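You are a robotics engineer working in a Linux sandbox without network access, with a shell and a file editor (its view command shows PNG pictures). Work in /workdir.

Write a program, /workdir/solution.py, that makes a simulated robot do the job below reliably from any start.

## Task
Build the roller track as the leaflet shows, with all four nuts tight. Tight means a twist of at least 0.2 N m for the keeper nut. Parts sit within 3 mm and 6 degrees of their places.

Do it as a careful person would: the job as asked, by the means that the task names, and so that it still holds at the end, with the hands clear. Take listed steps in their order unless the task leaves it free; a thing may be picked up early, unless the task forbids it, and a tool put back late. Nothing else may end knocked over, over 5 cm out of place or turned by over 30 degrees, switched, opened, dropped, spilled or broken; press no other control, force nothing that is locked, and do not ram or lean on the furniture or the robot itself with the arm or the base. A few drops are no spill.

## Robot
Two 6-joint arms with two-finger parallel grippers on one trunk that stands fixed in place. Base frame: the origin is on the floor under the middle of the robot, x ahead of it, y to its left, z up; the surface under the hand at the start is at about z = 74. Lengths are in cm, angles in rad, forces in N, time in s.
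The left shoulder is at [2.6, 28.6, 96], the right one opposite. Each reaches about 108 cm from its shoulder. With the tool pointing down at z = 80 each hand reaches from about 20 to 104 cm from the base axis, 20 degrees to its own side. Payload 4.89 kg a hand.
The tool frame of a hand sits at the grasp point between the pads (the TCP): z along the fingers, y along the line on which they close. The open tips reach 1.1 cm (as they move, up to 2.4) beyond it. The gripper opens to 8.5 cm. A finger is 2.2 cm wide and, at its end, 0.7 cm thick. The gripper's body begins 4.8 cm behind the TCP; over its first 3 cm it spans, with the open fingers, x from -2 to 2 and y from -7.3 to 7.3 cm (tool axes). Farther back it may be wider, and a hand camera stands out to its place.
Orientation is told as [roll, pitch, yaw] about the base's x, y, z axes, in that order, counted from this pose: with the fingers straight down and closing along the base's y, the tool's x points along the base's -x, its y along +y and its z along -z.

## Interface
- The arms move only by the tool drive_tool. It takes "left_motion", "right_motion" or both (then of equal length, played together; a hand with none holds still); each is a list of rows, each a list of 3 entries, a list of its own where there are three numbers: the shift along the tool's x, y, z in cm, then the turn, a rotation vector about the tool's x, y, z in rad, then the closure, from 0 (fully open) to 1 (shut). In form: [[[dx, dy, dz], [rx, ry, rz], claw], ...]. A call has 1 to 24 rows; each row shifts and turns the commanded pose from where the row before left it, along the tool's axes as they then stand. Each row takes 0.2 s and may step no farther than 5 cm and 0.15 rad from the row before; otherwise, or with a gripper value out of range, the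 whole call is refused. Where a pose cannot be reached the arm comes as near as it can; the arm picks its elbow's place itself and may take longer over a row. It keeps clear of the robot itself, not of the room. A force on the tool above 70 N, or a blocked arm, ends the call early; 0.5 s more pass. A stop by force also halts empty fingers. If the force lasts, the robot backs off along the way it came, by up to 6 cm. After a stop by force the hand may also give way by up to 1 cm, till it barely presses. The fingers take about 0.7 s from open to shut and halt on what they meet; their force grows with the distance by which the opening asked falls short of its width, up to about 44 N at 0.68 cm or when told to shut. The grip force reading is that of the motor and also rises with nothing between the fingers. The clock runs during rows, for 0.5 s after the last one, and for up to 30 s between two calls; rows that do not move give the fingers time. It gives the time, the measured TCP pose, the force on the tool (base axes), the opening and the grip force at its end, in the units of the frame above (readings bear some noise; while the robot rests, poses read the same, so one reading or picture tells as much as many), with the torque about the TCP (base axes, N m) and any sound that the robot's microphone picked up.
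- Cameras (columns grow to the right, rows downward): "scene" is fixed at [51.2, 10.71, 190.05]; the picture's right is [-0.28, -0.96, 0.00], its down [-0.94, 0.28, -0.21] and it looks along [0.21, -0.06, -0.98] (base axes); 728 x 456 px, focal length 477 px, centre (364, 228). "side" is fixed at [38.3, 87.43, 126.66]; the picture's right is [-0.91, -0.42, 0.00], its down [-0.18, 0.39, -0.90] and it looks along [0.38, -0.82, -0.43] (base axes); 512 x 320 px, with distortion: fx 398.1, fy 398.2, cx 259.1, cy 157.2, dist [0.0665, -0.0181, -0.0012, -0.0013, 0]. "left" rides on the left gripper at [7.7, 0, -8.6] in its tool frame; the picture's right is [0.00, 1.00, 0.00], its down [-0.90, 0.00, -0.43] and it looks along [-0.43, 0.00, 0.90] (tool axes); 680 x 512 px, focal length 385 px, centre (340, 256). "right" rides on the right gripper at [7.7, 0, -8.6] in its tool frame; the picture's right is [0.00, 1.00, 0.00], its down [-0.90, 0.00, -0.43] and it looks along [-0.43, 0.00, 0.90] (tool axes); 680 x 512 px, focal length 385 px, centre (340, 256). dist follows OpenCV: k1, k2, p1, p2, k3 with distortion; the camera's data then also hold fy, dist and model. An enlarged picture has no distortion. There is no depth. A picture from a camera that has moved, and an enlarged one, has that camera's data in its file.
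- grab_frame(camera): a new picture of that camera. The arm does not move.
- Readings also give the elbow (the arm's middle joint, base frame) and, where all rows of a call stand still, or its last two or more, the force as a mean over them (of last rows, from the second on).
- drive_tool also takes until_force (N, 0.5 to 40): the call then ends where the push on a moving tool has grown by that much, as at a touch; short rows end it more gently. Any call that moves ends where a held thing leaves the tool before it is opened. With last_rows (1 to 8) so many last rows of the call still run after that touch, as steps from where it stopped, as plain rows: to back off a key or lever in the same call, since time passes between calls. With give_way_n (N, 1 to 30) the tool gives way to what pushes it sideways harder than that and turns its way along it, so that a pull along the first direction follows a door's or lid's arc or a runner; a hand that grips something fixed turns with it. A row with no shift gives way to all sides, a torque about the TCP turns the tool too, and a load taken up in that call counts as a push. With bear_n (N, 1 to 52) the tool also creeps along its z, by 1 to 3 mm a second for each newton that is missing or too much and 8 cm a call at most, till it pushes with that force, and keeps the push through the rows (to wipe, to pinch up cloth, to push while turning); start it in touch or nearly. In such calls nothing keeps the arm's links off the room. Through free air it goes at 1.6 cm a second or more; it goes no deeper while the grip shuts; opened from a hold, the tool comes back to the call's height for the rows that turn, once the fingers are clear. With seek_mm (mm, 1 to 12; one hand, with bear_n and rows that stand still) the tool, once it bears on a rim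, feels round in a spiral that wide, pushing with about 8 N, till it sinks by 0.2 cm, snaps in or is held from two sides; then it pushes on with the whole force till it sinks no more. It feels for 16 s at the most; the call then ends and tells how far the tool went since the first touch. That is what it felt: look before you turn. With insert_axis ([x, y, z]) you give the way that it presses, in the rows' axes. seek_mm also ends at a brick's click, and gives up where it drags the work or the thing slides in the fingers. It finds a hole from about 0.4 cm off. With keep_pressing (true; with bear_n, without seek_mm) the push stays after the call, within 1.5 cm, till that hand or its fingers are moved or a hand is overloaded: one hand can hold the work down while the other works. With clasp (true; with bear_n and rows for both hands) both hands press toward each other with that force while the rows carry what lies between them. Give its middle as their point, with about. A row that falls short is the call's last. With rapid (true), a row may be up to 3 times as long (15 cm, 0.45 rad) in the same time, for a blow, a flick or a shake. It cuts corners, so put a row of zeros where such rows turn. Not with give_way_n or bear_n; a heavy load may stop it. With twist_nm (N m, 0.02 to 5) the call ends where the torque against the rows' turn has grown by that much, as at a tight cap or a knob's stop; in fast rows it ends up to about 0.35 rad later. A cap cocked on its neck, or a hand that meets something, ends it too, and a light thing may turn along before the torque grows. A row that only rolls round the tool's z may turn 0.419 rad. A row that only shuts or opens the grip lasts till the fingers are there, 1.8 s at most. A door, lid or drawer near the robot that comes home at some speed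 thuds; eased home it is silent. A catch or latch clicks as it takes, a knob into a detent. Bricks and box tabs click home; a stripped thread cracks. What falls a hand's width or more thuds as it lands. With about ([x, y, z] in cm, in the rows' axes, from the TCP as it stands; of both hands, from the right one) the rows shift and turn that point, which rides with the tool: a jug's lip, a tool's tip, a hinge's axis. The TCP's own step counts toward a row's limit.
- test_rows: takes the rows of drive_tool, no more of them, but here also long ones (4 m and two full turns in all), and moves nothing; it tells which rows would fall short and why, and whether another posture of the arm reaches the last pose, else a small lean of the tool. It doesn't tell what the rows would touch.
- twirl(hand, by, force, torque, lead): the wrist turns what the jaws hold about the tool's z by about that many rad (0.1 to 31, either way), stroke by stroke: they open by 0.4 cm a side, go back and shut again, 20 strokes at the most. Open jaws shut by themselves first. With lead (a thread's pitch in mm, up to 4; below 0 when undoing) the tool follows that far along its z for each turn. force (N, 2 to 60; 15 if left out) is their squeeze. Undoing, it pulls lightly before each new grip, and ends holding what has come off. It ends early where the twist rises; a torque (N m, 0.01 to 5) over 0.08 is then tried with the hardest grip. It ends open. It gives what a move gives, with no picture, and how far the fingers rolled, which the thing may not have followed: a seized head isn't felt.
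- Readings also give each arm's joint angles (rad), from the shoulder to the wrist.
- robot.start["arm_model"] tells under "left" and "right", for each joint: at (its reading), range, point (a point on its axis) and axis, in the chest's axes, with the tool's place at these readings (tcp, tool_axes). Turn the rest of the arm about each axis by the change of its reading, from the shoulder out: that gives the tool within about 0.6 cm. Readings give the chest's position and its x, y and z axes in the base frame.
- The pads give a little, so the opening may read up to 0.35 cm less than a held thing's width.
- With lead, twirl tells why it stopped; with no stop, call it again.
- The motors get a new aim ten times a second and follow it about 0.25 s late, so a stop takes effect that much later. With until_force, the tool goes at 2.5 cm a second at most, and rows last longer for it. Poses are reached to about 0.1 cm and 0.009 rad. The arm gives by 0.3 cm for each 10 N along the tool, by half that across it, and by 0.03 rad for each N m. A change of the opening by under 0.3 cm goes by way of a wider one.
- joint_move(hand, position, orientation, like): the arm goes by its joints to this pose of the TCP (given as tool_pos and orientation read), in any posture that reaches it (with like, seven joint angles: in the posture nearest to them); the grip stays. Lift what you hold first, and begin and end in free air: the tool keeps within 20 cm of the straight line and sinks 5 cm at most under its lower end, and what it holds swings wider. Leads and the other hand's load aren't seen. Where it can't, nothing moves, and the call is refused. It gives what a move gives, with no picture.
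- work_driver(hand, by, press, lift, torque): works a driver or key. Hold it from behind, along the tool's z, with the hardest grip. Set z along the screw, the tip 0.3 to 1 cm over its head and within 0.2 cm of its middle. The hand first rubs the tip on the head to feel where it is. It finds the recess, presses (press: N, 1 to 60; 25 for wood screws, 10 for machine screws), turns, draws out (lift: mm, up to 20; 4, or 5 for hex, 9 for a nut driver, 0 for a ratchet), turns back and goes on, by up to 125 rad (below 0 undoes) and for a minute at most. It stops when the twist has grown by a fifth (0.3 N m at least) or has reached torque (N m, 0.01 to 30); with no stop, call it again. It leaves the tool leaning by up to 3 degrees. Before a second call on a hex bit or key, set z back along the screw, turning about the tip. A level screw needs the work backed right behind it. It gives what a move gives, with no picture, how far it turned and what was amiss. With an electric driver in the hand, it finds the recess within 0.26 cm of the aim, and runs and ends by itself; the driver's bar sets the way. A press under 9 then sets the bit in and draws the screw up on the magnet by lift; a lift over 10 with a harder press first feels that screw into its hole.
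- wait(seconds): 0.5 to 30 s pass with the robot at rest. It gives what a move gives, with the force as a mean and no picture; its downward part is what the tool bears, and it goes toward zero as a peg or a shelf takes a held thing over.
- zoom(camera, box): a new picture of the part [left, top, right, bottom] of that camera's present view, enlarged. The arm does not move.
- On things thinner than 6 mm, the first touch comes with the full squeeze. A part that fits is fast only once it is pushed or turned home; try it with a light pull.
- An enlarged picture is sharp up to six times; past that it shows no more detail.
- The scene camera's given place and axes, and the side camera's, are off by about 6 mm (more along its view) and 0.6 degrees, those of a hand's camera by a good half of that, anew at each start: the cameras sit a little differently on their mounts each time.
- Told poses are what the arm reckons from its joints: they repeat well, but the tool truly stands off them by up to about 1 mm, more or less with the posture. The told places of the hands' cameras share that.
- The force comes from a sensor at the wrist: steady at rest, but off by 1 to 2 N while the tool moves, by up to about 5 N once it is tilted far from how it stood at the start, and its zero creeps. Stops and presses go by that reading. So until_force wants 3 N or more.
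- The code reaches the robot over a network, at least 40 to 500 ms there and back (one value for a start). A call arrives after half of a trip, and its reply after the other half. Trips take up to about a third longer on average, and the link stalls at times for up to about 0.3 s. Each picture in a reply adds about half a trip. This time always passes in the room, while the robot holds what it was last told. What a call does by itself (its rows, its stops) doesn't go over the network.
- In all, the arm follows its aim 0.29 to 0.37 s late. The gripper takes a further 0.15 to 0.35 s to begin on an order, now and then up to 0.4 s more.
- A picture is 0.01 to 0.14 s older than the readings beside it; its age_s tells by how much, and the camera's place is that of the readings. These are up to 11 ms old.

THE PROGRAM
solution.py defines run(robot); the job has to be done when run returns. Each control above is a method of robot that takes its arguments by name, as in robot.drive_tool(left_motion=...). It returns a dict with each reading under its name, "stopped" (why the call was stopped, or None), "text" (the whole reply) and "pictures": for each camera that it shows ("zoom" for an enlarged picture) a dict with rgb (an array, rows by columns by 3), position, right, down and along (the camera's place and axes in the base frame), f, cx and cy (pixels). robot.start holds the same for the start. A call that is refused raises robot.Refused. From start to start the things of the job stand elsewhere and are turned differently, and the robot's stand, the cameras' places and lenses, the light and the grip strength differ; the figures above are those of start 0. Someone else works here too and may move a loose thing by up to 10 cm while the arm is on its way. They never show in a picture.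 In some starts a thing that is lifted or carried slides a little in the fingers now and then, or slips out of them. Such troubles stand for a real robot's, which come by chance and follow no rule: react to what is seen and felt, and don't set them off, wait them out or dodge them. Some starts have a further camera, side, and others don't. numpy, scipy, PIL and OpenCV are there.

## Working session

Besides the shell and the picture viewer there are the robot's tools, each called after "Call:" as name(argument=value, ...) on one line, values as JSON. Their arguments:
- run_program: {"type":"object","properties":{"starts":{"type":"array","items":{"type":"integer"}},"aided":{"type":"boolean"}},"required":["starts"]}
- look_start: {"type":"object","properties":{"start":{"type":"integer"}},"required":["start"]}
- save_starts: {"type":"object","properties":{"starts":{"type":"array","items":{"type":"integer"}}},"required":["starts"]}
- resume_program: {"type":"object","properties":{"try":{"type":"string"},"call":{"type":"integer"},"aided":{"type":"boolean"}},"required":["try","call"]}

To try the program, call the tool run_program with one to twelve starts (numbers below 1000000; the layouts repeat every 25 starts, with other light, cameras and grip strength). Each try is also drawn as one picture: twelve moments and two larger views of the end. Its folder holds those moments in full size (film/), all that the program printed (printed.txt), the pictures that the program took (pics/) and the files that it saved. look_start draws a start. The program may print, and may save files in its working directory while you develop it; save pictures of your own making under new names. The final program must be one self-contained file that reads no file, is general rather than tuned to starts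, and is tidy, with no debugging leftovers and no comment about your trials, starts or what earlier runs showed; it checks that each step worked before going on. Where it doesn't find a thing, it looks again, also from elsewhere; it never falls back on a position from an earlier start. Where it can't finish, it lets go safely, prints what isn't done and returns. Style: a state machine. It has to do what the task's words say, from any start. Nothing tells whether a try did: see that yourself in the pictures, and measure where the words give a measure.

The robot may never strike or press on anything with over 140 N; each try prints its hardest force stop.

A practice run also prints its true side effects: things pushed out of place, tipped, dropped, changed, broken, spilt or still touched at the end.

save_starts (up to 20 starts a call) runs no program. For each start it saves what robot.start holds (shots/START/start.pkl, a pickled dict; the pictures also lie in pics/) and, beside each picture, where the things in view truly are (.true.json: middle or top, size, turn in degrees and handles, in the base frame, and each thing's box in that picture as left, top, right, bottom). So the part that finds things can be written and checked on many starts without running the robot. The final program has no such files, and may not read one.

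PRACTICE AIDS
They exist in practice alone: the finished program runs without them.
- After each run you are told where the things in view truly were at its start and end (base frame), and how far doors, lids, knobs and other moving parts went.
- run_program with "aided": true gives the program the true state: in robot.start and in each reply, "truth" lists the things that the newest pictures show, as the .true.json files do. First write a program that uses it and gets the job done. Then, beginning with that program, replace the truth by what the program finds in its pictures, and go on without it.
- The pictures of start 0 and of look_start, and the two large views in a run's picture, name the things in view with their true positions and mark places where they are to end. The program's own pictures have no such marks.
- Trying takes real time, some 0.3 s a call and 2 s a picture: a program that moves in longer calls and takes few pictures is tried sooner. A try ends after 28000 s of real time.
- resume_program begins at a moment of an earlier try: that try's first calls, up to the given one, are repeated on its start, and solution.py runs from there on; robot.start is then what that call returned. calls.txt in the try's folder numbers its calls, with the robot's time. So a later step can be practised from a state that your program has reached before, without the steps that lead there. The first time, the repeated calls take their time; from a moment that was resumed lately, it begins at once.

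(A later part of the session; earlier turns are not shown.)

```bash
cd /workdir && cat src/c_sight.py src/d_find.py src/e_arm.py
```

```text
# ----------------------------------------------------------------------------------------------
# Pictures, and fitting the edges of a shape to them.
# ----------------------------------------------------------------------------------------------

def sample(image, pixels):
    """Bilinear values of an image at an array of (column, row) places."""
    flat = pixels.reshape(-1, 2).astype(np.float32)
    padded = np.vstack([flat, np.zeros((512 - len(flat) % 512, 2), np.float32)]).reshape(-1, 512, 2)
    values = cv2.remap(image, padded, None, cv2.INTER_LINEAR, borderMode=cv2.BORDER_REPLICATE)
    return values.reshape(-1, *image.shape[2:])[:len(flat)].reshape(*pixels.shape[:-1], *image.shape[2:])


class Sight:
    """One picture, with the pose of its camera and the bodies that may stand in the way."""

    def __init__(self, picture, camera, blockers=(), arm=None):
        self.rgb = np.ascontiguousarray(picture["rgb"], np.uint8)
        self.size = np.array(self.rgb.shape[1::-1])
        self.f = picture["f"]
        self.centre = np.array([picture["cx"], picture["cy"]]) - 0.5
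        self.camera = camera
        self.blockers = list(blockers)
        self.arm = arm
        self.tool = arm.tool if arm else None
        self.colours = None

    @property
    def eye(self):
        return self.camera[:3, 3]

    def bare(self):
        """The same picture, with nothing taken to stand in the way."""
        twin = copy.copy(self)
        twin.blockers = []
        return twin

    def project(self, points):
        local = (points - self.eye) @ self.camera[:3, :3]
        return self.centre + self.f * local[..., :2] / np.maximum(local[..., 2:], 0.5)

    def scale(self, point):
        """Pixels per cm at a point."""
        return self.f / max((point - self.eye) @ self.camera[:3, 2], 3.0)

    def onto(self, pixels, height):
        """Where the rays through the pixels meet a level plane."""
        rays = np.concatenate([(pixels - self.centre) / self.f, np.ones(pixels.shape[:-1] + (1,))], -1)
        rays = rays @ self.camera[:3, :3].T
        return self.eye + rays * (height - self.eye[2]) / np.minimum(rays[..., 2:], -1e-3)

    def frames(self, pixels, margin=3):
        inside = (pixels > margin) & (pixels < self.size - 1 - margin)
        return inside[..., 0] & inside[..., 1]

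    def sees(self, points, others=()):
        """Which points are in the picture with neither a blocker nor one of the others before them."""
        seen = self.frames(self.project(points))
        rays = unit(points - self.eye)
        for shape, T in [*self.blockers, *others]:
            towards = T[:3, 3] - self.eye
            near = seen & (towards @ towards - (rays @ towards) ** 2 < (shape.reach + 0.1) ** 2)
            if near.any():
                seen[near] = ~shape.hides(-towards @ T[:3, :3], (points[near] - T[:3, 3]) @ T[:3, :3], -0.04)
        return seen

    def cover(self, bodies, grow=0):
        """A mask of the pixels that show one of the bodies, or lie that close to one."""
        mask = np.zeros(self.rgb.shape[:2], np.uint8)
        for shape, T in bodies:
            for hull in shape.hulls:
                points = apply(T, hull)
                if ((points - self.eye) @ self.camera[:3, 2]).min() > 0.5:
                    cv2.fillConvexPoly(mask, cv2.convexHull(np.round(self.project(points)).astype(np.int32)), 1)
        return cv2.dilate(mask, np.ones((2 * grow + 1,) * 2))

    def outline(self, shape, T, others=(), limit=900):
        """Visible edge points of a shape (base frame), their pixels and their normals in the picture."""
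        eye = apply(inv(T), self.eye)
        points, tangents = shape.edges(eye)
        keep = np.flatnonzero(self.frames(self.project(apply(T, points))))
        keep = keep[::1 + len(keep) // (2 * limit)]
        keep = keep[~shape.hides(eye, points[keep])]
        points, tangents = apply(T, points[keep]), tangents[keep] @ T[:3, :3].T
        keep = self.sees(points, others) & (norm(np.cross(tangents, unit(points - self.eye))) > 0.2)
        points, tangents = points[keep], tangents[keep]
        pixels = self.project(points)
        along = unit(self.project(points + 0.01 * tangents) - pixels)
        return points, pixels, along[:, ::-1] * (-1, 1)

    @functools.lru_cache(7)
    def tone(self, level):
        """The picture's logarithm, halved in size so many times."""
        if level:
            return cv2.pyrDown(self.tone(level - 1))
        return cv2.GaussianBlur(cv2.LUT(self.rgb, np.log(np.arange(30, 286, dtype=np.float32))), (0, 0), 0.6)

    @functools.lru_cache(3)
    def tensor(self, level):
        """The products xx, xy and yy of the tone's slopes, summed over the colours."""
        gx, gy = (cv2.Sobel(self.tone(level), -1, *d, scale=1 / 8) for d in ((1, 0), (0, 1)))
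        return cv2.merge([cv2.transform(a * b, np.ones((1, 3))) for a, b in ((gx, gx), (gx, gy), (gy, gy))])

    def steps(self, pixels, normals, reach):
        """The three clearest steps of tone along each normal: their offsets and weights.

        A step counts only as far as it lasts, so seams and scratches are passed over."""
        level = max(0, math.ceil(math.log2(reach / 7)))
        n = math.ceil(2 * reach / 2 ** level) + 1
        s = np.arange(-n - 5, n + 6) * 0.5
        line = pixels[:, None] / 2 ** level + s[:, None] * normals[:, None]
        aside = 1.3 * normals[:, None, ::-1] * (-1, 1)
        profile = sum(sample(self.tone(level), line + k * aside) for k in (-1, 0, 1)) / 3
        narrow = profile[:, 6:-4] - profile[:, 4:-6]
        slope = norm(narrow)
        lasting = ((profile[:, 10:] - profile[:, :-10]) * unit(narrow)).sum(2)
        before, here, after = slope[:, :-2], slope[:, 1:-1], slope[:, 2:]
        height = np.minimum(3 * here, lasting[:, 1:-1]) * (here >= before) * (here > after)
        offset = s[6:-6] + 0.25 * np.clip((before - after) / np.minimum(before - 2 * here + after, -1e-9), -2, 2)
        best = np.argsort(-height, 1)[:, :3]
        weight = np.clip((np.take_along_axis(height, best, 1) - 0.05) / 0.25, 0, 1)
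        return np.take_along_axis(offset, best, 1) * 2 ** level, weight

    def edginess(self, pixels, normals, level):
        """How well the picture shows an edge with that normal at each pixel, from -1 to 1."""
        xx, xy, yy = np.moveaxis(sample(self.tensor(level), pixels / 2 ** level), -1, 0)
        nx, ny = normals.T.astype(np.float32)
        across = np.maximum(xx * nx * nx + 2 * xy * nx * ny + yy * ny * ny, 0)
        lead = np.sqrt(across) - np.sqrt(np.maximum(xx + yy - across, 0))
        return lead / (abs(lead) + 0.06)

    def leverage(self, points, normals, frame):
        """Pixels that each edge point moves along its normal per small shift and turn in a frame."""
        local = (points - self.eye) @ self.camera[:3, :3]
        depth = local[:, 2:]
        slope = np.hstack([normals, -(normals * local[:, :2]).sum(1, keepdims=True) / depth]) * self.f / depth
        slope = slope @ self.camera[:3, :3].T @ frame[:3, :3]
        return np.hstack([slope, np.cross(apply(inv(frame), points), slope)])


def twist(step):
    return pose(step[:3], rot(step[3:]))


def settle(leverage, offsets, weights, reach, stiffness, strayed):
    """The step that best brings edge points onto steps of tone, held back by a prior."""
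    step = np.zeros(leverage.shape[1])
    rows = np.arange(len(offsets))
    for width in (0.7, 0.5, 0.35, 0.25, 0.2, 0.2):
        miss = (offsets - (leverage @ step)[:, None]) / np.maximum(width * reach, 0.6)[:, None]
        trust = weights / (1 + miss ** 2) ** 2
        choice = trust.argmax(1)
        weighted = leverage.T * (trust[rows, choice] / np.maximum(0.3 * reach, 1) ** 2)
        step = np.linalg.solve(weighted @ leverage + np.diag(stiffness),
                               weighted @ offsets[rows, choice] - stiffness * strayed)
    return step


def fit(shape, T, sights, freedom, slack, axes=None, others=()):
    """Moves a shape from the pose T till its edges match the pictures.

    freedom: how far it may plausibly shift along and turn about the given axes; slack: cm it may be off."""
    frame = pose(T[:3, 3], axes)
    start = inv(frame) @ T
    strayed = np.zeros(6)
    for share in (1, 0.5, 0.25, 0.12):
        terms = []
        for sight in sights:
            points, pixels, normals = sight.outline(shape, T, others)
            if len(points) > 8:
                reach = max(2.0, share * slack * sight.scale(points.mean(0)))
                terms.append((sight.leverage(points, normals, frame), *sight.steps(pixels, normals, reach),
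                              np.full(len(points), reach)))
        if not terms:
            break
        strayed += settle(*map(np.concatenate, zip(*terms)), 1 / np.array(freedom) ** 2, strayed)
        T = frame @ twist(strayed) @ start
    return T


def support(shape, T, sights, others=(), within=0.05):
    """The share of a shape's visible edge points that lie on a step of tone."""
    met = [np.zeros(3)]
    for sight in sights:
        points, pixels, normals = sight.outline(shape, T, others)
        if len(points) > 8:
            reach = max(1.2, within * sight.scale(points.mean(0)))
            offsets, weights = sight.steps(pixels, normals, reach + 1)
            met.append((np.minimum(2 * weights, 1) * (abs(offsets) < reach)).max(1))
    return float(np.concatenate(met).mean())


def lock_on(shape, T, sights, shifts, others=()):
    """Of the given shifts of a shape, the one under which its edges show best, with its score."""
    scores, count = np.zeros(len(shifts)), 1
    for sight in sights:
        points, _, normals = sight.outline(shape, T, others, limit=150)
        if len(points) > 8:
            spacing = np.sort(norm(shifts - shifts[0]))[1] * sight.scale(points.mean(0))
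            level = int(np.clip(round(math.log2(spacing / 1.5)), 0, 4))
            scores += sight.edginess(sight.project(points + shifts[:, None]), normals, level).sum(1)
            count += len(points)
    return scores.max() / count, shifted(T, shifts[scores.argmax()])


def grid(reach, spacing, u=X, v=Y):
    """Shifts on a square grid in the plane of u and v."""
    s = np.arange(-round(reach / spacing), round(reach / spacing) + 1) * spacing
    return (s[:, None, None] * u + s[None, :, None] * v).reshape(-1, 3)


# ----------------------------------------------------------------------------------------------
# Finding things by colour and outline.
# ----------------------------------------------------------------------------------------------

def best(tries):
    """Of tuples that begin with a score, the one with the highest."""
    return max(tries, key=lambda entry: entry[0])


def ramp(value, low, high):
    return np.clip((value - low) / (high - low), 0, 1)


def raw_tints(sight):
    r, g, b = cv2.split(np.log(cv2.GaussianBlur(sight.rgb.astype(np.float32), (0, 0), 1.0) + 8))
    return np.stack([r - b, g - (r + b) / 2, (r + g + b) / 3])


def table_tint(sight):
    """The tint of the table top, which is the bluest thing in view."""
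    few = raw_tints(sight)[:, ::6, ::6].reshape(3, -1)
    few = few[:, few[2] > np.percentile(few[2], 25)]
    return np.median(few[:, few[0] < np.percentile(few[0], 3) + 0.12], 1)


def tints(sight):
    """Warmth, greenness and brightness of each pixel, as log ratios to the table top."""
    return raw_tints(sight) - (sight.arm.tint if sight.arm else table_tint(sight))[:, None, None]


def guess_plate(sight):
    """The likeliest place of a grey slab of the plate's size amid table top: (score, pose)."""
    warm, _, bright = tints(sight)
    bare = ramp(warm, 0.25, 0.12) * ramp(bright, -1.0, -0.7)
    grey = ramp(warm, 0.12, 0.25) * ramp(warm, 1.0, 0.8) * ramp(bright, 0.3, 0.0)
    shifts = grid(125, 1.0).reshape(251, 251, 3)
    tries = []
    for yaw in np.radians(np.arange(-90, 90, 4)):
        places = shifts @ rot(yaw * Z).T + (TABLE_HEIGHT + 1) * Z
        pixels = sight.project(places)
        inside, outside = (sample(m, pixels) * sight.frames(pixels) for m in (grey, bare))
        border = (cv2.blur(outside, (47, 25)) * 47 * 25 - cv2.blur(outside, (41, 19)) * 41 * 19) / 396
        scores = cv2.blur(inside - outside, (37, 15)) * border
        k = np.unravel_index(scores.argmax(), scores.shape)
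        tries.append((scores[k], pose(places[k] - Z, rot(yaw * Z))))
    return best(tries)


def match_plate(sight, guess, slack):
    """The plate's pose near a guess, from its edges, and the share of them that show."""
    tries = [lock_on(PLATE, guess @ turn(a * Z), [sight], grid(slack, 0.4)) for a in np.arange(-3, 4) * 0.02]
    T = fit(PLATE, best(tries)[1], [sight], (1, 1, 0.3, 1e-3, 1e-3, 0.05), 0.6)
    return T, support(PLATE, T, [sight], within=0.12)


def find_leaflet(sights, plate):
    """The pose of the leaflet's stand behind the plate: white just inside its border, and not outside."""
    middle = np.array([7.5, 0, 13.2])
    inner, outer = (middle + (LEAFLET.points - middle) * k for k in (0.95, 1.06))
    shifts = np.array([(x, y, 0) for x in np.arange(8, 28, 0.7) for y in np.arange(-20, 20, 0.7)]) @ plate[:3, :3].T
    turned = [plate @ turn(yaw * Z) for yaw in np.radians(np.arange(-24, 25, 3))]
    sights = [sight for sight in sights if sight.frames(sight.project(apply(plate, middle + 15 * X + grid(15, 5)))).any()]
    scores = np.zeros((len(turned), len(shifts)))
    for sight in sights:
        warm, _, bright = tints(sight)
        white = ramp(warm, 0.2, 0.35) * ramp(bright, 0.0, 0.3)
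        for row, T in zip(scores, turned):
            a, b = (sight.project(apply(T, border[::3]) + shifts[:, None]) for border in (inner, outer))
            row += ((sample(white, a) - sample(white, b)) * sight.frames(a) * sight.frames(b)).sum(1)
    i, j = np.unravel_index(scores.argmax(), scores.shape)
    return fit(LEAFLET, shifted(turned[i], shifts[j]), sights, (1, 1, 1e-3, 1e-4, 1e-4, 0.05), 0.8)


def find_fingers(sight):
    """The camera's place on its hand, roughly, from where the open fingers show."""
    right, down, along = sight.camera[:3, :3].T
    tries = [lock_on(FINGER_EDGES, shifted(sight.tool, depth * along), [sight.bare()], grid(0.9, 0.08, right, down))
             for depth in np.arange(-1.2, 1.3, 0.15)]
    return inv(best(tries)[1]) @ sight.camera


def calibrate(sights, plate, others):
    """Fits the plate's pose and the cameras' places on the hands to all the pictures at once.

    Each picture's hand may stand a little off its reading. Returns the plate's pose."""
    arms = sorted({sight.arm for sight in sights}, key=lambda arm: arm.side)
    spread = np.r_[1, 1, 0.5, 2e-4, 2e-4, 0.03, np.tile([0.5] * 3 + [0.01] * 3, len(arms)),
                   np.tile([0.04] * 3 + [6e-4] * 3, len(sights))]
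    state = np.zeros(len(spread))
    mounts = {arm: arm.mount for arm in arms}
    plate = pose(plate[:3, 3], swing(plate[:3, 2], Z) @ plate[:3, :3])
    for slack in (0.5, 0.3, 0.2, 0.1, 0.06, None):
        T = plate @ twist(state[:6])
        terms = []
        for k, sight in enumerate(sights):
            mount, stand = (slice(6 * i + 6, 6 * i + 12) for i in (arms.index(sight.arm), len(arms) + k))
            sight.arm.mount = twist(state[mount]) @ mounts[sight.arm]
            tool = sight.tool @ twist(state[stand])
            sight.camera = tool @ sight.arm.mount
            if slack is None:
                continue
            fingers = sight.bare().outline(FINGER_EDGES, tool)
            for is_plate, (points, pixels, normals) in enumerate((fingers, sight.outline(PLATE, T, others, 400))):
                if len(points) > 20:
                    leverage = np.zeros((len(points), len(state)))
                    leverage[:, mount] = -sight.leverage(points, normals, tool)
                    leverage[:, stand] = is_plate * leverage[:, mount]
                    leverage[:, :6] = is_plate * sight.leverage(points, normals, T)
                    reach = max(2.0, slack * (1 if is_plate else 0.4) * sight.scale(points.mean(0)))
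                    terms.append((leverage, *sight.steps(pixels, normals, reach), np.full(len(points), reach)))
        if terms:
            state += settle(*map(np.concatenate, zip(*terms)), 1 / spread ** 2, state)
    return T


# ----------------------------------------------------------------------------------------------
# The arms.
# ----------------------------------------------------------------------------------------------

UPPER_ARM, FOREARM, WRIST_ASIDE, WRIST_AHEAD, WRIST_TO_TCP = 42.5, 39.2, 13.4, 10.0, 24.2
LONGEST_SPAN, SHORTEST_SPAN, MOST_ROLL = 81.45, 28.0, 2.95
ARM_RADIUS = 6.3
ARM_GAP = 22.0  # the least distance between the middle lines of the two arms
TOUCH = 5.0  # N


def heading(T):
    """The tool's yaw, and the rotation vector that tilts it from upright."""
    tilt = swing(-Z, T[:3, 2])
    level = tilt.T @ T[:3, :3] @ DOWN
    return math.atan2(level[1, 0], level[0, 0]), rotvec(tilt)


def line(A, B, step=4.0, extra_turns=0, via=()):
    """Poses from A (left out) to B, by way of some places, each within a row's limits of the one before."""
    (yaw_a, tilt_a), (yaw_b, tilt_b) = heading(A), heading(B)
    spin = (yaw_b - yaw_a + np.pi) % (2 * np.pi) - np.pi + 2 * np.pi * extra_turns
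    places = np.array([A[:3, 3], *via, B[:3, 3]])
    gone = np.r_[0, np.cumsum(norm(np.diff(places, axis=0)) + 1e-9)]
    count = max(1, math.ceil(max(gone[-1] / step, math.hypot(1.1 * spin, norm(tilt_b - tilt_a)) / 0.135)))
    return [pose([np.interp(s * gone[-1], gone, values) for values in places.T],
                 rot(tilt_a + s * (tilt_b - tilt_a)) @ rot((yaw_a + s * spin) * Z) @ DOWN)
            for s in np.arange(1, count + 1) / count]


class Arm:
    """One arm: its reach, its commanded pose, and the true place of the camera on its hand."""

    def __init__(self, robot, readings, side):
        self.robot, self.readings, self.side = robot, readings, side
        self.outward = 1 if side == "left" else -1
        self.base = np.add(readings["chest position"], readings["arm_model"][side]["point"][0])
        self.mount = MOUNT
        self.tint = None
        self.aim = self.tool
        self.claw = 0.0
        self.home = None
        self.keep_off = np.zeros((0, 3))

    def reading(self, name):
        return np.array(self.readings[f"{self.side}_{name}"], float)

    @property
    def tool(self):
        roll, pitch, yaw = self.reading("orientation")
        return pose(self.reading("tool_pos"), rot(yaw * Z) @ rot(pitch * Y) @ rot(roll * X) @ DOWN)

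    @property
    def opening(self):
        return float(self.reading("opening"))

    def posture(self, T):
        """For an array of tool poses: the reach to spare, the wrist's roll, and points along the arm."""
        along = T[:, :3, 2]
        wrist = T[:, :3, 3] - WRIST_TO_TCP * along - self.base
        pan = np.arctan2(wrist[:, 1], wrist[:, 0])
        pan += self.outward * np.arcsin(WRIST_ASIDE / np.maximum(norm(wrist[:, :2]), WRIST_ASIDE))
        ahead = np.stack([np.cos(pan), np.sin(pan), 0 * pan], 1)
        aside = np.cross(Z, ahead)
        link = unit(np.cross(along, aside))
        inner = wrist - WRIST_AHEAD * link
        outer = inner + self.outward * WRIST_ASIDE * aside
        span = norm(outer)
        rise = np.arctan2(outer[:, 2], (outer * ahead).sum(1)) + np.arccos(
            np.clip((UPPER_ARM ** 2 + span ** 2 - FOREARM ** 2) / (2 * UPPER_ARM * span), -1, 1))
        elbow = UPPER_ARM * (np.cos(rise)[:, None] * ahead + np.sin(rise)[:, None] * Z)
        roll = np.arctan2((np.cross(T[:, :3, 0], link) * along).sum(1), -(link * T[:, :3, 0]).sum(1))
        joints = np.stack([wrist, inner, *[outer + s * (elbow - outer) for s in np.linspace(0, 1, 6)]], 1)
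        return np.minimum(LONGEST_SPAN - span, span - SHORTEST_SPAN), roll, joints + self.base

    def reaches(self, T, spare=0.0):
        left, roll, _ = self.posture(T)
        return (left >= spare) & (abs(roll) < MOST_ROLL)

    def within_reach(self, T):
        """An array of poses, with those that are too far drawn in towards the arm's base."""
        inward = unit((self.base - T[:, :3, 3]) * (1, 1, 0))
        for _ in range(3):
            far = norm(self.base - T[:, :3, 3]) > 65
            T = shifted(T, inward * (far * np.maximum(-self.posture(T)[0], 0))[:, None])
        return T

    def take_in(self, reply, disturbed):
        """Notes a reply. Rows add up in the robot, so the aim is kept here and eased towards the readings."""
        self.readings.update(reply)
        miss = inv(self.aim) @ self.tool
        if disturbed or reply["stopped"] or norm(miss[:3, 3]) > 0.6 or angle_between(self.aim, self.tool) > 0.05:
            self.aim = self.tool
        else:
            self.aim = self.aim @ twist(0.25 * np.r_[miss[:3, 3], rotvec(miss)])

    def drive(self, poses, **options):
        """Drives through the poses; tells whether it got to the end."""
        for first in range(0, len(poses), 24):
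            rows = []
            for T in poses[first:first + 24]:
                step, self.aim = inv(self.aim) @ T, T
                rows.append([step[:3, 3].tolist(), rotvec(step).tolist(), self.claw])
            self.take_in(self.robot.drive_tool(**{self.side + "_motion": rows}, **options), "bear_n" in options)
            if self.readings["stopped"] or norm(self.tool[:3, 3] - T[:3, 3]) > 1.5:
                return False
        return True

    def go(self, T, step=2.0, **options):
        return self.drive(line(self.aim, T, step), **options)

    def shift(self, vector, step=2.0, **options):
        return self.go(shifted(self.aim, vector), step, **options)

    def home_in(self, T, tolerance, point=(0, 0, 0)):
        """Corrects the aim till the readings put the tool, and a point that rides on it, at a pose."""
        points = np.array([(0, 0, 2), point])
        for gain in (0.8, 0.6, 0.5):
            if norm((apply(T, points) - apply(self.tool, points)) * (1, 1, 0.3)).max() < tolerance:
                break
            miss = inv(self.tool) @ T
            self.go(self.aim @ twist(gain * np.r_[miss[:3, 3], rotvec(miss)]), 1.0, until_force=TOUCH)

    def aim_fingers(self, opening):
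        self.claw = float(np.clip(1 - opening / FULL_OPENING, 0, 1))

    def set_fingers(self, opening):
        self.aim_fingers(opening)
        self.drive([self.aim])

    def look(self):
        picture = self.robot.grab_frame(camera=self.side)["pictures"][self.side]
        return Sight(picture, self.tool @ self.mount, [(hand_shape(round(self.opening, 1)), self.tool)], self)
```

```bash
cd /workdir && cat src/f_world.py src/g_spot.py
```

```text
# ----------------------------------------------------------------------------------------------
# What is where, and how to move a hand among it.
# ----------------------------------------------------------------------------------------------

class Part:
    def __init__(self, kind, T):
        self.kind, self.pose = kind, T
        self.seat = None  # the seat that it is done with
        self.stud = None  # the seat of a nut that is on its stud, but isn't known to be tight
        self.failures = 0
        self.shifts = 0  # how often it has been moved without getting to a seat

    @property
    def place(self):
        return self.pose[:3, 3]

    @property
    def body(self):
        return self.kind.shape, self.pose


class Relief:
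    """The heights of things on the table, as maps in which they are grown sideways by several margins."""

    CELL, STEP = 0.1, 0.01
    CORNER = np.array([-32, -72])
    SIZE = np.array([780, 1440])
    MARGINS = (0.15, 0.4, 0.9)
    BALL = ARM_RADIUS * unit(np.array([v for v in itertools.product((-1, 0, 1), (-1, 0, 1), (-1, 0)) if any(v)], float))

    def __init__(self, plate, bodies):
        self.back = inv(plate)
        hulls = [apply(self.back @ T, hull) for shape, T in bodies for hull in shape.hulls]
        self.maps = np.zeros((len(self.MARGINS), *self.SIZE), np.int16)
        for hull in sorted(hulls, key=lambda h: h[:, 2].max()):
            outline = cv2.convexHull(np.round((hull[:, :2] - self.CORNER) / self.CELL)[:, ::-1].astype(np.int32))
            top = round(hull[:, 2].max() / self.STEP)
            for heights, margin in zip(self.maps, self.MARGINS):
                cv2.fillConvexPoly(heights, outline, top)
                cv2.polylines(heights, [outline], True, top, round(2 * margin / self.CELL))

    def headroom(self, points, margins=slice(None)):
        """How far points are above the relief."""
        points = points @ self.back[:3, :3].T + self.back[:3, 3]
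        cells = np.clip(np.round((points[..., :2] - self.CORNER) / self.CELL), 0, self.SIZE - 1).astype(int)
        return points[..., 2] - self.STEP * self.maps[margins, cells[..., 0], cells[..., 1]]

    def wall_gap(self, points):
        """For each set of points, how near it comes to the room's walls."""
        flat = (points @ self.back[:2, :3].T + self.back[:2, 3])[..., None, :]
        return norm(flat - np.clip(flat, ROOM[:, 0], ROOM[:, 1])).min((-1, -2))

    def grade(self, points, above=0.07):
        """For each set of points, how many of the margins it keeps, all the way up from there."""
        return (self.headroom(points) > above).all(-1).sum(0) * (self.wall_gap(points) > 0.5)

    def lay(self, kind, T):
        """Where a part comes to lie if it is lowered from a pose; a long one may end up leaning."""
        length = unit(T[:3, kind.half.argmax()] * (1, 1, 0))
        offsets = kind.skin @ T[:3, :3].T
        along = offsets @ length
        narrowed = offsets * (0.5, 0.5, 1) + 0.45 * along[:, None] * length
        slopes = np.linspace(-0.4, 0.4, 41) if kind.is_long else np.zeros(1)
        falls = (self.headroom(T[:3, 3] + narrowed, 0) + slopes[:, None] * along).min(1)
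        k = (falls - 0.5 * abs(slopes)).argmax()
        return pose(T[:3, 3] - falls[k] * Z, rot(np.cross(length, Z) * math.atan(slopes[k])) @ T[:3, :3])

    def has_room(self, arm, T, wall_margin=1.0):
        """At which of an array of tool poses the arm's links are clear of things, walls and the other arm."""
        joints = arm.posture(T)[2]
        skin = (joints[:, :, None] + self.BALL).reshape(len(T), -1, 3)
        return ((self.headroom(skin, 0) > 0).all(1) & (self.wall_gap(joints) > ARM_RADIUS + wall_margin)
                & (norm(joints[:, :, None] - arm.keep_off) > ARM_GAP).all((1, 2)))

    def grade_arm(self, arm, T, points):
        """The grade of the hand's points at an array of poses, but nought where the arm has no room."""
        return self.grade(apply(T, points)) * self.has_room(arm, T)


class World:
    def __init__(self):
        self.plate = None
        self.leaflet = None
        self.parts = []

    def fixtures(self):
        return [(PLATE, self.plate), (WOOD, self.plate), (LEAFLET, self.leaflet)]

    def bodies(self, without=()):
        return self.fixtures() + [part.body for part in self.parts if part not in without]

    def relief(self, without=()):
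        return Relief(self.plate, self.bodies(without))

    def height(self, points):
        return points[..., 2] - self.plate[2, 3]

    def loose(self, kind=None):
        return [part for part in self.parts if part.seat is None and kind in (None, part.kind)]

    def seat_pose(self, kind, seat):
        return self.plate @ kind.seats[seat]

    def free_seats(self, kind):
        return [k for k in range(len(kind.seats)) if not any(p.kind is kind and p.seat == k for p in self.parts)]

    def missing(self, kind):
        return len(kind.seats) - sum(part.kind is kind for part in self.parts)

    def is_locked(self, part):
        """Whether a part that is in place is screwed on, or has a later one on it."""
        later = [other for other in self.parts if KINDS.index(other.kind) > KINDS.index(part.kind)]
        return part.kind is NUT or any((other.seat, other.stud) != (None, None) and self.are_near(part, other, 0.4)
                                       for other in later)

    @staticmethod
    def are_near(a, b, gap):
        return a.kind.shape.distance(apply(inv(a.pose) @ b.pose, b.kind.skin)).min() < gap


CRUISE = 9.8  # the least height over the table of anything that travels


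def round_the_track(world, start, end):
    """Places by which the way between two poses leads round the rollers rather than over them."""
    a, b = apply(inv(world.plate), [start[:3, 3], end[:3, 3]])
    corners = [(x, s * 17, max(a[2], b[2])) for x in (-11, 7) for s in SIDES]

    def cost(via):
        path = np.concatenate([np.linspace(p, q, 60) for p, q in zip([a, *via], [*via, b])])
        return norm(np.diff(path, axis=0)) @ (1 + 15 * (abs(path[1:, :2]) < (8, 13)).all(1))

    ways = [via for count in range(3) for via in itertools.permutations(corners, count)]
    return [apply(world.plate, corner) for corner in min(ways, key=cost)]


def route(world, arm, goal, load=None):
    """Poses that take the hand up and across to above the goal without touching anything, or None.

    load: points of what the hand holds, in its frame. A small thing is kept from where it could fall in."""
    points = hand_points(round(max(arm.opening, FULL_OPENING * (1 - arm.claw)), 1))
    if load is not None:
        points = np.vstack([points, load])
    relief = world.relief()
    ends = np.array([arm.aim, goal])
    lifts = np.maximum(CRUISE - world.height(apply(ends, points)).min(1), 0)
    start, end = arm.within_reach(shifted(ends, lifts[:, None] * Z))
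    rise = [*line(arm.aim, start, 2.5), start] if lifts[0] > 0.3 else []
    start = start if rise else arm.aim
    ways = [(aside, up, ()) for aside, up in ((0, 0), (0, 1.5), (4, 1), (8, 2), (14, 3), (22, 5), (8, 12), (30, 12))]
    if load is not None and np.ptp(load, axis=0).max() < 10 and not world.free_seats(ROLLER):
        ways.insert(0, (0, 0, round_the_track(world, start, end)))
    for aside, up, via in ways:
        detour = up * Z - aside * world.plate[:3, 0]
        for extra_turns in (0, 1, -1):
            across = line(start, shifted(start, detour)) if up else []
            across += line(shifted(start, detour), shifted(end, detour), 4.2, extra_turns, via)
            across += line(shifted(end, detour), end) if up else []
            across = arm.within_reach(np.array([start, *across]))
            spare, roll, _ = arm.posture(across)
            if abs(np.diff(roll)).max() < 1 and spare.min() > -0.1:
                between = np.array([T for A, B in zip(across, across[1:]) for T in line(A, B, 1.5)])
                is_clear = (relief.grade(apply(between, points), 0.5) >= 2) & relief.has_room(arm, between, 0.4)
                if is_clear[is_clear[:4].argmax():].all():  # it may begin a little too near to something
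                    return [*rise, *across[1:], end]
    return None


def choose_homes(world, arms):
    """Gives each arm a resting place as far out to its side as the room allows."""
    relief = world.relief()
    for arm in arms:
        turns = [rot(arm.outward * angle * Z) for angle in np.radians(np.arange(40, -25, -5))]
        homes = np.array([pose(arm.base + R @ (38, 0, 14), R @ DOWN) for R in turns])
        is_free = relief.grade(apply(homes, hand_points(FULL_OPENING) * (1.5, 1.5, 1))) > 2
        arm.home = homes[(is_free & relief.has_room(arm, homes, 6.0)).argmax()]
    for arm, other in zip(arms, arms[::-1]):
        arm.keep_off = np.vstack([other.posture(other.home[None])[2][0], apply(other.home, [(0, 0, 0), (0, 0, -12)])])


def viewpoints(world, arms, target, distance, direction):
    """Hands and tool poses whose camera looks at the target about along a direction, the best first."""
    relief = world.relief()
    turns = np.array([turn(yaw * Z) @ turn(-tilt * Y) @ pose(rotation=DOWN)
                      for yaw in np.radians(np.arange(0, 360, 15)) for tilt in np.radians((-12, 0, 10, 20, 30, 42))])
    options = []
    for rank, arm in enumerate(arms):
        rays = (turns @ arm.mount)[:, :3, :3] @ unit(np.array([0, -0.1, 1]))
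        T = shifted(turns, target - distance * rays - (turns @ arm.mount)[:, :3, 3])
        spare, roll, _ = arm.posture(T)
        is_free = relief.grade(apply(T, hand_points(FULL_OPENING)), 2.5) > 2
        good = (spare > 0) & (abs(roll) < 2.6) & is_free & relief.has_room(arm, T, 4.0)
        cost = 4 * norm(rays - unit(direction)) + 0.3 * abs(roll - arm.posture(arm.aim[None])[1]) + 1.2 * rank
        options += [(cost[k], arm, T[k]) for k in np.flatnonzero(good)]
    return [option[1:] for option in sorted(options, key=lambda option: option[0])]


# ----------------------------------------------------------------------------------------------
# Finding the loose parts: colour proposes, edges decide.
# ----------------------------------------------------------------------------------------------

SEARCH_CELL = 0.25
SURE, FAIR, LIKELY, FAINT = 0.68, 0.56, 0.48, 0.36  # levels of credibility
IN_PLACE = 0.27  # how far a part may seem to be off its seat


def colours(world, sight):
    """For each kind, how well each pixel suits it."""
    if sight.colours is None:
        warm, green, bright = tints(sight)
        hue = green / np.maximum(warm, 0.3)
        grey = ramp(warm, 0.08, 0.2) * ramp(warm, 0.7, 0.55)
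        plate = np.float32(sight.cover([(PLATE, world.plate)], 2))
        contrast = bright - (np.median(bright[plate > 0]) if plate.any() else 0)
        off_plate = 1 - np.maximum(plate, np.float32(0.5) * sight.cover([(LEAFLET, world.leaflet)]))
        maps = {BLOCK: ramp(warm, 0.55, 0.9) * ramp(hue, 0.06, 0.13) * ramp(hue, 0.37, 0.29),
                BAR: ramp(warm, 0.7, 1.2) * ramp(hue, 0.2, 0.28),
                STOP: ramp(warm, 1.0, 1.3) * ramp(hue, 0.15, 0.09),
                ROLLER: grey * (off_plate + plate * ramp(contrast, 0.0, 0.25)),
                GUIDE: grey * (off_plate * ramp(bright, -0.8, -0.2) + plate * ramp(contrast, 0.05, 0.4)),
                NUT: grey * (off_plate * ramp(bright, 0.2, -0.1) + plate * ramp(contrast, -0.05, -0.3))}
        sight.colours = {kind: (255 * suits).astype(np.uint8) for kind, suits in maps.items()}
    return sight.colours


def footprint(kind, T):
    """A filter that responds to the part's outline from above, filled, amid something else."""
    flat = kind.skin @ T[:2, :3].T / SEARCH_CELL
    half = math.ceil(abs(flat).max()) + 4
    inside = np.zeros((2 * half + 1,) * 2, np.uint8)
    for hull in kind.shape.hulls:
        corners = np.round(hull @ T[1::-1, :3].T / SEARCH_CELL + half).astype(np.int32)
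        cv2.fillConvexPoly(inside, cv2.convexHull(corners), 1)
    near, far = (cv2.dilate(inside, np.ones((k, k))) for k in (3, 7))
    return (inside / inside.sum() - 0.8 * (far - near) / (far - near).sum()).astype(np.float32)


def proposals(world, kind, sights, known, region):
    """Places in a region of the table where a kind's colour shows, best first, each with likely poses."""
    x, y = (np.arange(low, high, SEARCH_CELL) for low, high in region.T)
    cells = np.stack(np.meshgrid(x, y, [0], indexing="ij"), -1)[:, :, 0]
    ground = apply(world.plate, cells + 0.9 * Z * (abs(cells[..., :2]) < PLATE.high[:2]).all(-1, keepdims=True))
    unexplained = [1 - sight.cover(sight.blockers + [part.body for part in known], 2) for sight in sights]
    scores, lies, top = [], [], np.float32(0)
    for rank, rest in enumerate(kind.rests):
        points = ground + rest[:3, 3]
        votes, total = np.zeros(cells.shape[:2]), 1e-9
        for sight, free in zip(sights, unexplained):
            pixels = sight.project(points)
            weight = sight.frames(pixels) * sample(free, pixels) * unit(sight.eye - points)[..., 2] ** 6
            votes, total = votes + weight * sample(colours(world, sight)[kind], pixels) / 255, total + weight
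        votes = ((votes / total) ** 1.5).astype(np.float32)
        for yaw in kind.yaws(rest):
            lies.append((rank, turn(yaw * Z) @ rest))
            score = cv2.filter2D(votes, -1, footprint(kind, lies[-1][1]), borderType=cv2.BORDER_CONSTANT)
            scores.append(cv2.convertScaleAbs(np.maximum(score, 0), alpha=255))
            top = np.maximum(top, score)
    peaks = np.argwhere((top == cv2.dilate(top, np.ones((9, 9)))) & (top > 0.12))
    for i, j in sorted(peaks, key=lambda peak: -top[tuple(peak)]):
        here = np.array([score[i, j] for score in scores]) / 255
        fair = [k for k in np.argsort(-here) if here[k] > 0.55 * top[i, j]]
        yield [(lies[k][0], world.plate @ shifted(lies[k][1], cells[i, j])) for k in fair[:12 if kind.is_long else 72]]


def clearest(sights, kind, T, others, count):
    """The pictures that show most of a part; of a bar, those that show an end, if any do."""
    points = apply(T, kind.skin[:30]) + 0.3 * Z
    if kind is BAR:
        ends = apply(T, [hole + s * X for hole in BAR_HOLES for s in SIDES]) + 0.6 * Z
        sights = [sight for sight in sights if sight.sees(ends, others).any()] or sights
    shown = [(sight.sees(points, others).mean() ** 2 * sight.scale(T[:3, 3]) * unit(sight.eye - T[:3, 3])[2] ** 2, sight)
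             for sight in sights]
    return [sight for merit, sight in sorted(shown, key=lambda entry: -entry[0])[:count] if merit > 1]


def refit(world, kind, T, sights, others, slack):
    """A part's pose from its edges; one that lies flat on the table is kept so."""
    if kind is BAR:
        T = fit(kind.shape, T, sights, (1, 1, 0.02, 1e-3, 1e-3, 0.2), slack, None, others)
        T = lock_on(kind.shape, T, sights, np.arange(-2.5, 2.5, 0.1)[:, None] * T[:3, 1], others)[1]
    for rest in kind.rests:
        for flip in kind.flips:
            up = (rest @ flip)[2, :3]
            if kind.axis is not None and abs(up[kind.axis]) < 0.5:
                up = unit(T[2, :3] * (np.arange(3) != kind.axis))
            if T[2, :3] @ up > math.cos(0.015) and abs(world.height(T[:3, 3]) - rest[2, 3]) < 0.2:
                T = pose((*T[:2, 3], world.plate[2, 3] + rest[2, 3]), swing(T[:3, :3] @ up, Z) @ T[:3, :3])
                return fit(kind.shape, T, sights, (1, 1, 0.02, 1e-3, 1e-3, 0.2), slack, None, others)
    return fit(kind.shape, T, sights, (1, 1, 0.3, 0.05, 0.05, 0.2), slack, None, others)


def credibility(world, kind, T, sights, others):
    """How well a part at this pose explains the pictures, by edges and by colour, from 0 to 1."""
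    suits = [np.zeros(1)]
    for sight in sights:
        points = apply(T, kind.skin[:300] * 0.85)
        suits.append(sample(colours(world, sight)[kind], sight.project(points[sight.sees(points, others)])) / 255)
    return support(kind.shape, T, sights, others, 0.07) * (0.5 + 0.5 * ramp(np.concatenate(suits).mean(), 0.1, 0.55))


def overlaps(kind, T, bodies):
    points = apply(T, kind.skin[:400])
    return any((shape.distance(apply(inv(B), points)) < -0.25).mean() > 0.04 for shape, B in bodies)


def examine(world, kind, guesses, sights, known, relief):
    """The best pose of a part near some guesses, with its credibility."""
    others = world.fixtures() + [part.body for part in known]
    views = clearest(sights, kind, relief.lay(kind, guesses[0][1]), others, 3)
    shifts = grid(0.5 + 0.1 * kind.half.max(), 0.18) @ world.plate[:3, :3].T
    tries = [(*lock_on(kind.shape, relief.lay(kind, T), views[:2], shifts, others), rank, T) for rank, T in guesses]
    results = []
    for rank in {entry[2] for entry in tries}:
        _, locked, _, T = best([entry for entry in tries if entry[2] == rank])
        starts = [relief.lay(kind, pose(locked[:3, 3], T[:3, :3])), locked]
        if rank == guesses[0][0]:
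            starts.append(relief.lay(kind, guesses[0][1]))
        for start in starts:
            T_fit = refit(world, kind, start, views, others, 0.3 + 0.03 * kind.half.max())
            merit = credibility(world, kind, T_fit, views, others) - 0.05 * (rank > 0)
            results.append((merit * (not overlaps(kind, T_fit, others)), T_fit))
    return best(results)


def spot(world, kind, sights, wanted, region=TABLE_TOP, without=()):
    """Up to so many parts of a kind that the pictures show, other than the known ones."""
    known = [part for part in world.parts if part not in without]
    relief = Relief(world.plate, [body for body in world.bodies(without) if body[0] is not LEAFLET])
    found = []
    for guesses in itertools.islice(proposals(world, kind, sights, known, region), 2 * wanted + 6):
        if sum(merit > SURE for merit, _ in found) < wanted:
            found.append(examine(world, kind, guesses, sights, known, relief))
    parts = []
    for merit, T in sorted(found, key=lambda entry: -entry[0]):
        if merit > LIKELY and len(parts) < wanted and not overlaps(kind, T, [part.body for part in parts]):
            parts.append(Part(kind, T))
    return parts


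def around(world, place, reach):
    """The region of the table about a place."""
    return np.clip(apply(inv(world.plate), place)[:2] + np.array([[-reach], [reach]]), *TABLE_TOP)


def realign(world, sight, others):
    """Corrects a picture's camera by the plate's edges in it. Returns where the plate stands by the arm's readings."""
    plate = fit(PLATE, world.plate, [sight], (0.2, 0.2, 0.1, 0.003, 0.003, 0.005), 0.25, None, others)
    sight.camera = world.plate @ inv(plate) @ sight.camera
    sight.blockers = [(shape, world.plate @ inv(plate) @ T) for shape, T in sight.blockers]
    return plate


def showing(sights, kind, T, others, share):
    """The pictures that would show so much of a part."""
    return [sight for sight in sights if sight.sees(apply(T, kind.skin[:60]) + 0.3 * Z, others).mean() > share]


def examine_seat(world, kind, seat, sights, without=()):
    """The credibility and the pose of a part that is in a seat, or clearly caught on the way into it."""
    seated, others = world.seat_pose(kind, seat), world.bodies(without)
    views = clearest(sights, kind, seated, others, 2)
    tries = []
    for rise in np.arange(0, kind.entry, 0.45):
        T = fit(kind.shape, shifted(seated, rise * Z), views, (0.05, 0.05, 0.03, 3e-3, 3e-3, 0.015), 0.15, None, others)
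        merit = credibility(world, kind, T, views, others)
        tries.append((merit - 0.15 * (rise > 0), merit, T))
    return best(tries)[1:]


def is_seated(world, kind, seat, sights, without=()):
    merit, T = examine_seat(world, kind, seat, sights, without)
    return merit > LIKELY and kind.apart(world.seat_pose(kind, seat), T)[0] < IN_PLACE


def recognise(world, part, sights):
    """Finds a loose part again, where it was or near by; tells whether it did."""
    kind, others = part.kind, world.bodies([part])
    if part.stud is not None:
        merit, part.pose = examine_seat(world, kind, part.stud, sights, [part])
        return merit > FAIR
    views = clearest(sights, kind, part.pose, others, 3)
    tries = [refit(world, kind, part.pose, views, others, 0.35)]
    merits = [credibility(world, kind, tries[0], views, others) + 0.05]
    if merits[0] < SURE + 0.1:
        for found in spot(world, kind, sights, 1, around(world, part.place, 10 + kind.half.max()), [part]):
            tries.append(found.pose)
            merits.append(credibility(world, kind, found.pose, clearest(sights, kind, found.pose, others, 3), others))
    merit, part.pose = best(zip(merits, tries))
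    return merit > LIKELY


def adopt(world, kind, sights):
    """Takes note of missing parts that turn out to be in or on a seat."""
    for seat in world.free_seats(kind):
        T = world.seat_pose(kind, seat)
        views = showing(sights, kind, T, world.bodies(), 0.4)
        if world.missing(kind) and views and not any(norm(part.place - T[:3, 3]) < 1.5 for part in world.loose(kind)):
            merit, seen = examine_seat(world, kind, seat, views)
            if merit > SURE:
                part = Part(kind, seen)
                if kind is NUT:
                    part.stud = seat
                elif kind.apart(T, seen)[0] < IN_PLACE:
                    part.pose, part.seat = T, seat
                world.parts.append(part)


def review(world, sights, region):
    """Brings the loose parts in a region up to date with new pictures, and looks for the missing ones."""
    for part in world.loose():
        near = (abs(apply(inv(world.plate), part.place)[:2] - region.mean(0)) < np.diff(region, axis=0) / 2).all()
        views = showing(sights, part.kind, part.pose, world.bodies([part]), 0.7)
        if near and views and not recognise(world, part, views):
            world.parts.remove(part)
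    for kind in (BAR, STOP, ROLLER, BLOCK, GUIDE, NUT):
        adopt(world, kind, sights)
        if world.missing(kind):
            world.parts += spot(world, kind, sights, world.missing(kind), region)


def fit_held(kind, hold, sight, others):
    """The pose of a part between the fingers, where it may have slid or turned, and its support."""
    expected, axes = sight.tool @ inv(hold), sight.tool[:3, :3]
    steady = fit(kind.shape, expected, [sight], (0.2, 0.1, 0.05, 0.01, 0.01, 0.03), 0.2, axes, others)
    pads = shifted(sight.tool, 1.5 * axes[:, 2])
    tries = [lock_on(kind.shape, pads @ turn(angle * Y) @ inv(pads) @ expected, [sight],
                     grid(1.2, 0.1, axes[:, 0], axes[:, 2]), others) for angle in np.arange(-8, 9) * 0.05]
    starts = [steady] + [T for _, T in sorted(tries, key=lambda entry: -entry[0])[:2]]
    slid = [fit(kind.shape, T, [sight], (0.5, 0.1, 0.5, 0.02, 0.1, 0.03), 0.2, axes, others) for T in starts]
    fits = []
    for T in (steady, *slid):
        shown = support(kind.shape, T, [sight], others, 0.03)
        doubt = 0.1 * (T is not steady) + 0.7 * angle_between(T, expected) + 0.1 * abs((T - expected)[:3, 3] @ axes[:, 0])
        fits.append((shown - doubt, shown, T))
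    return best(fits)[1:]
```

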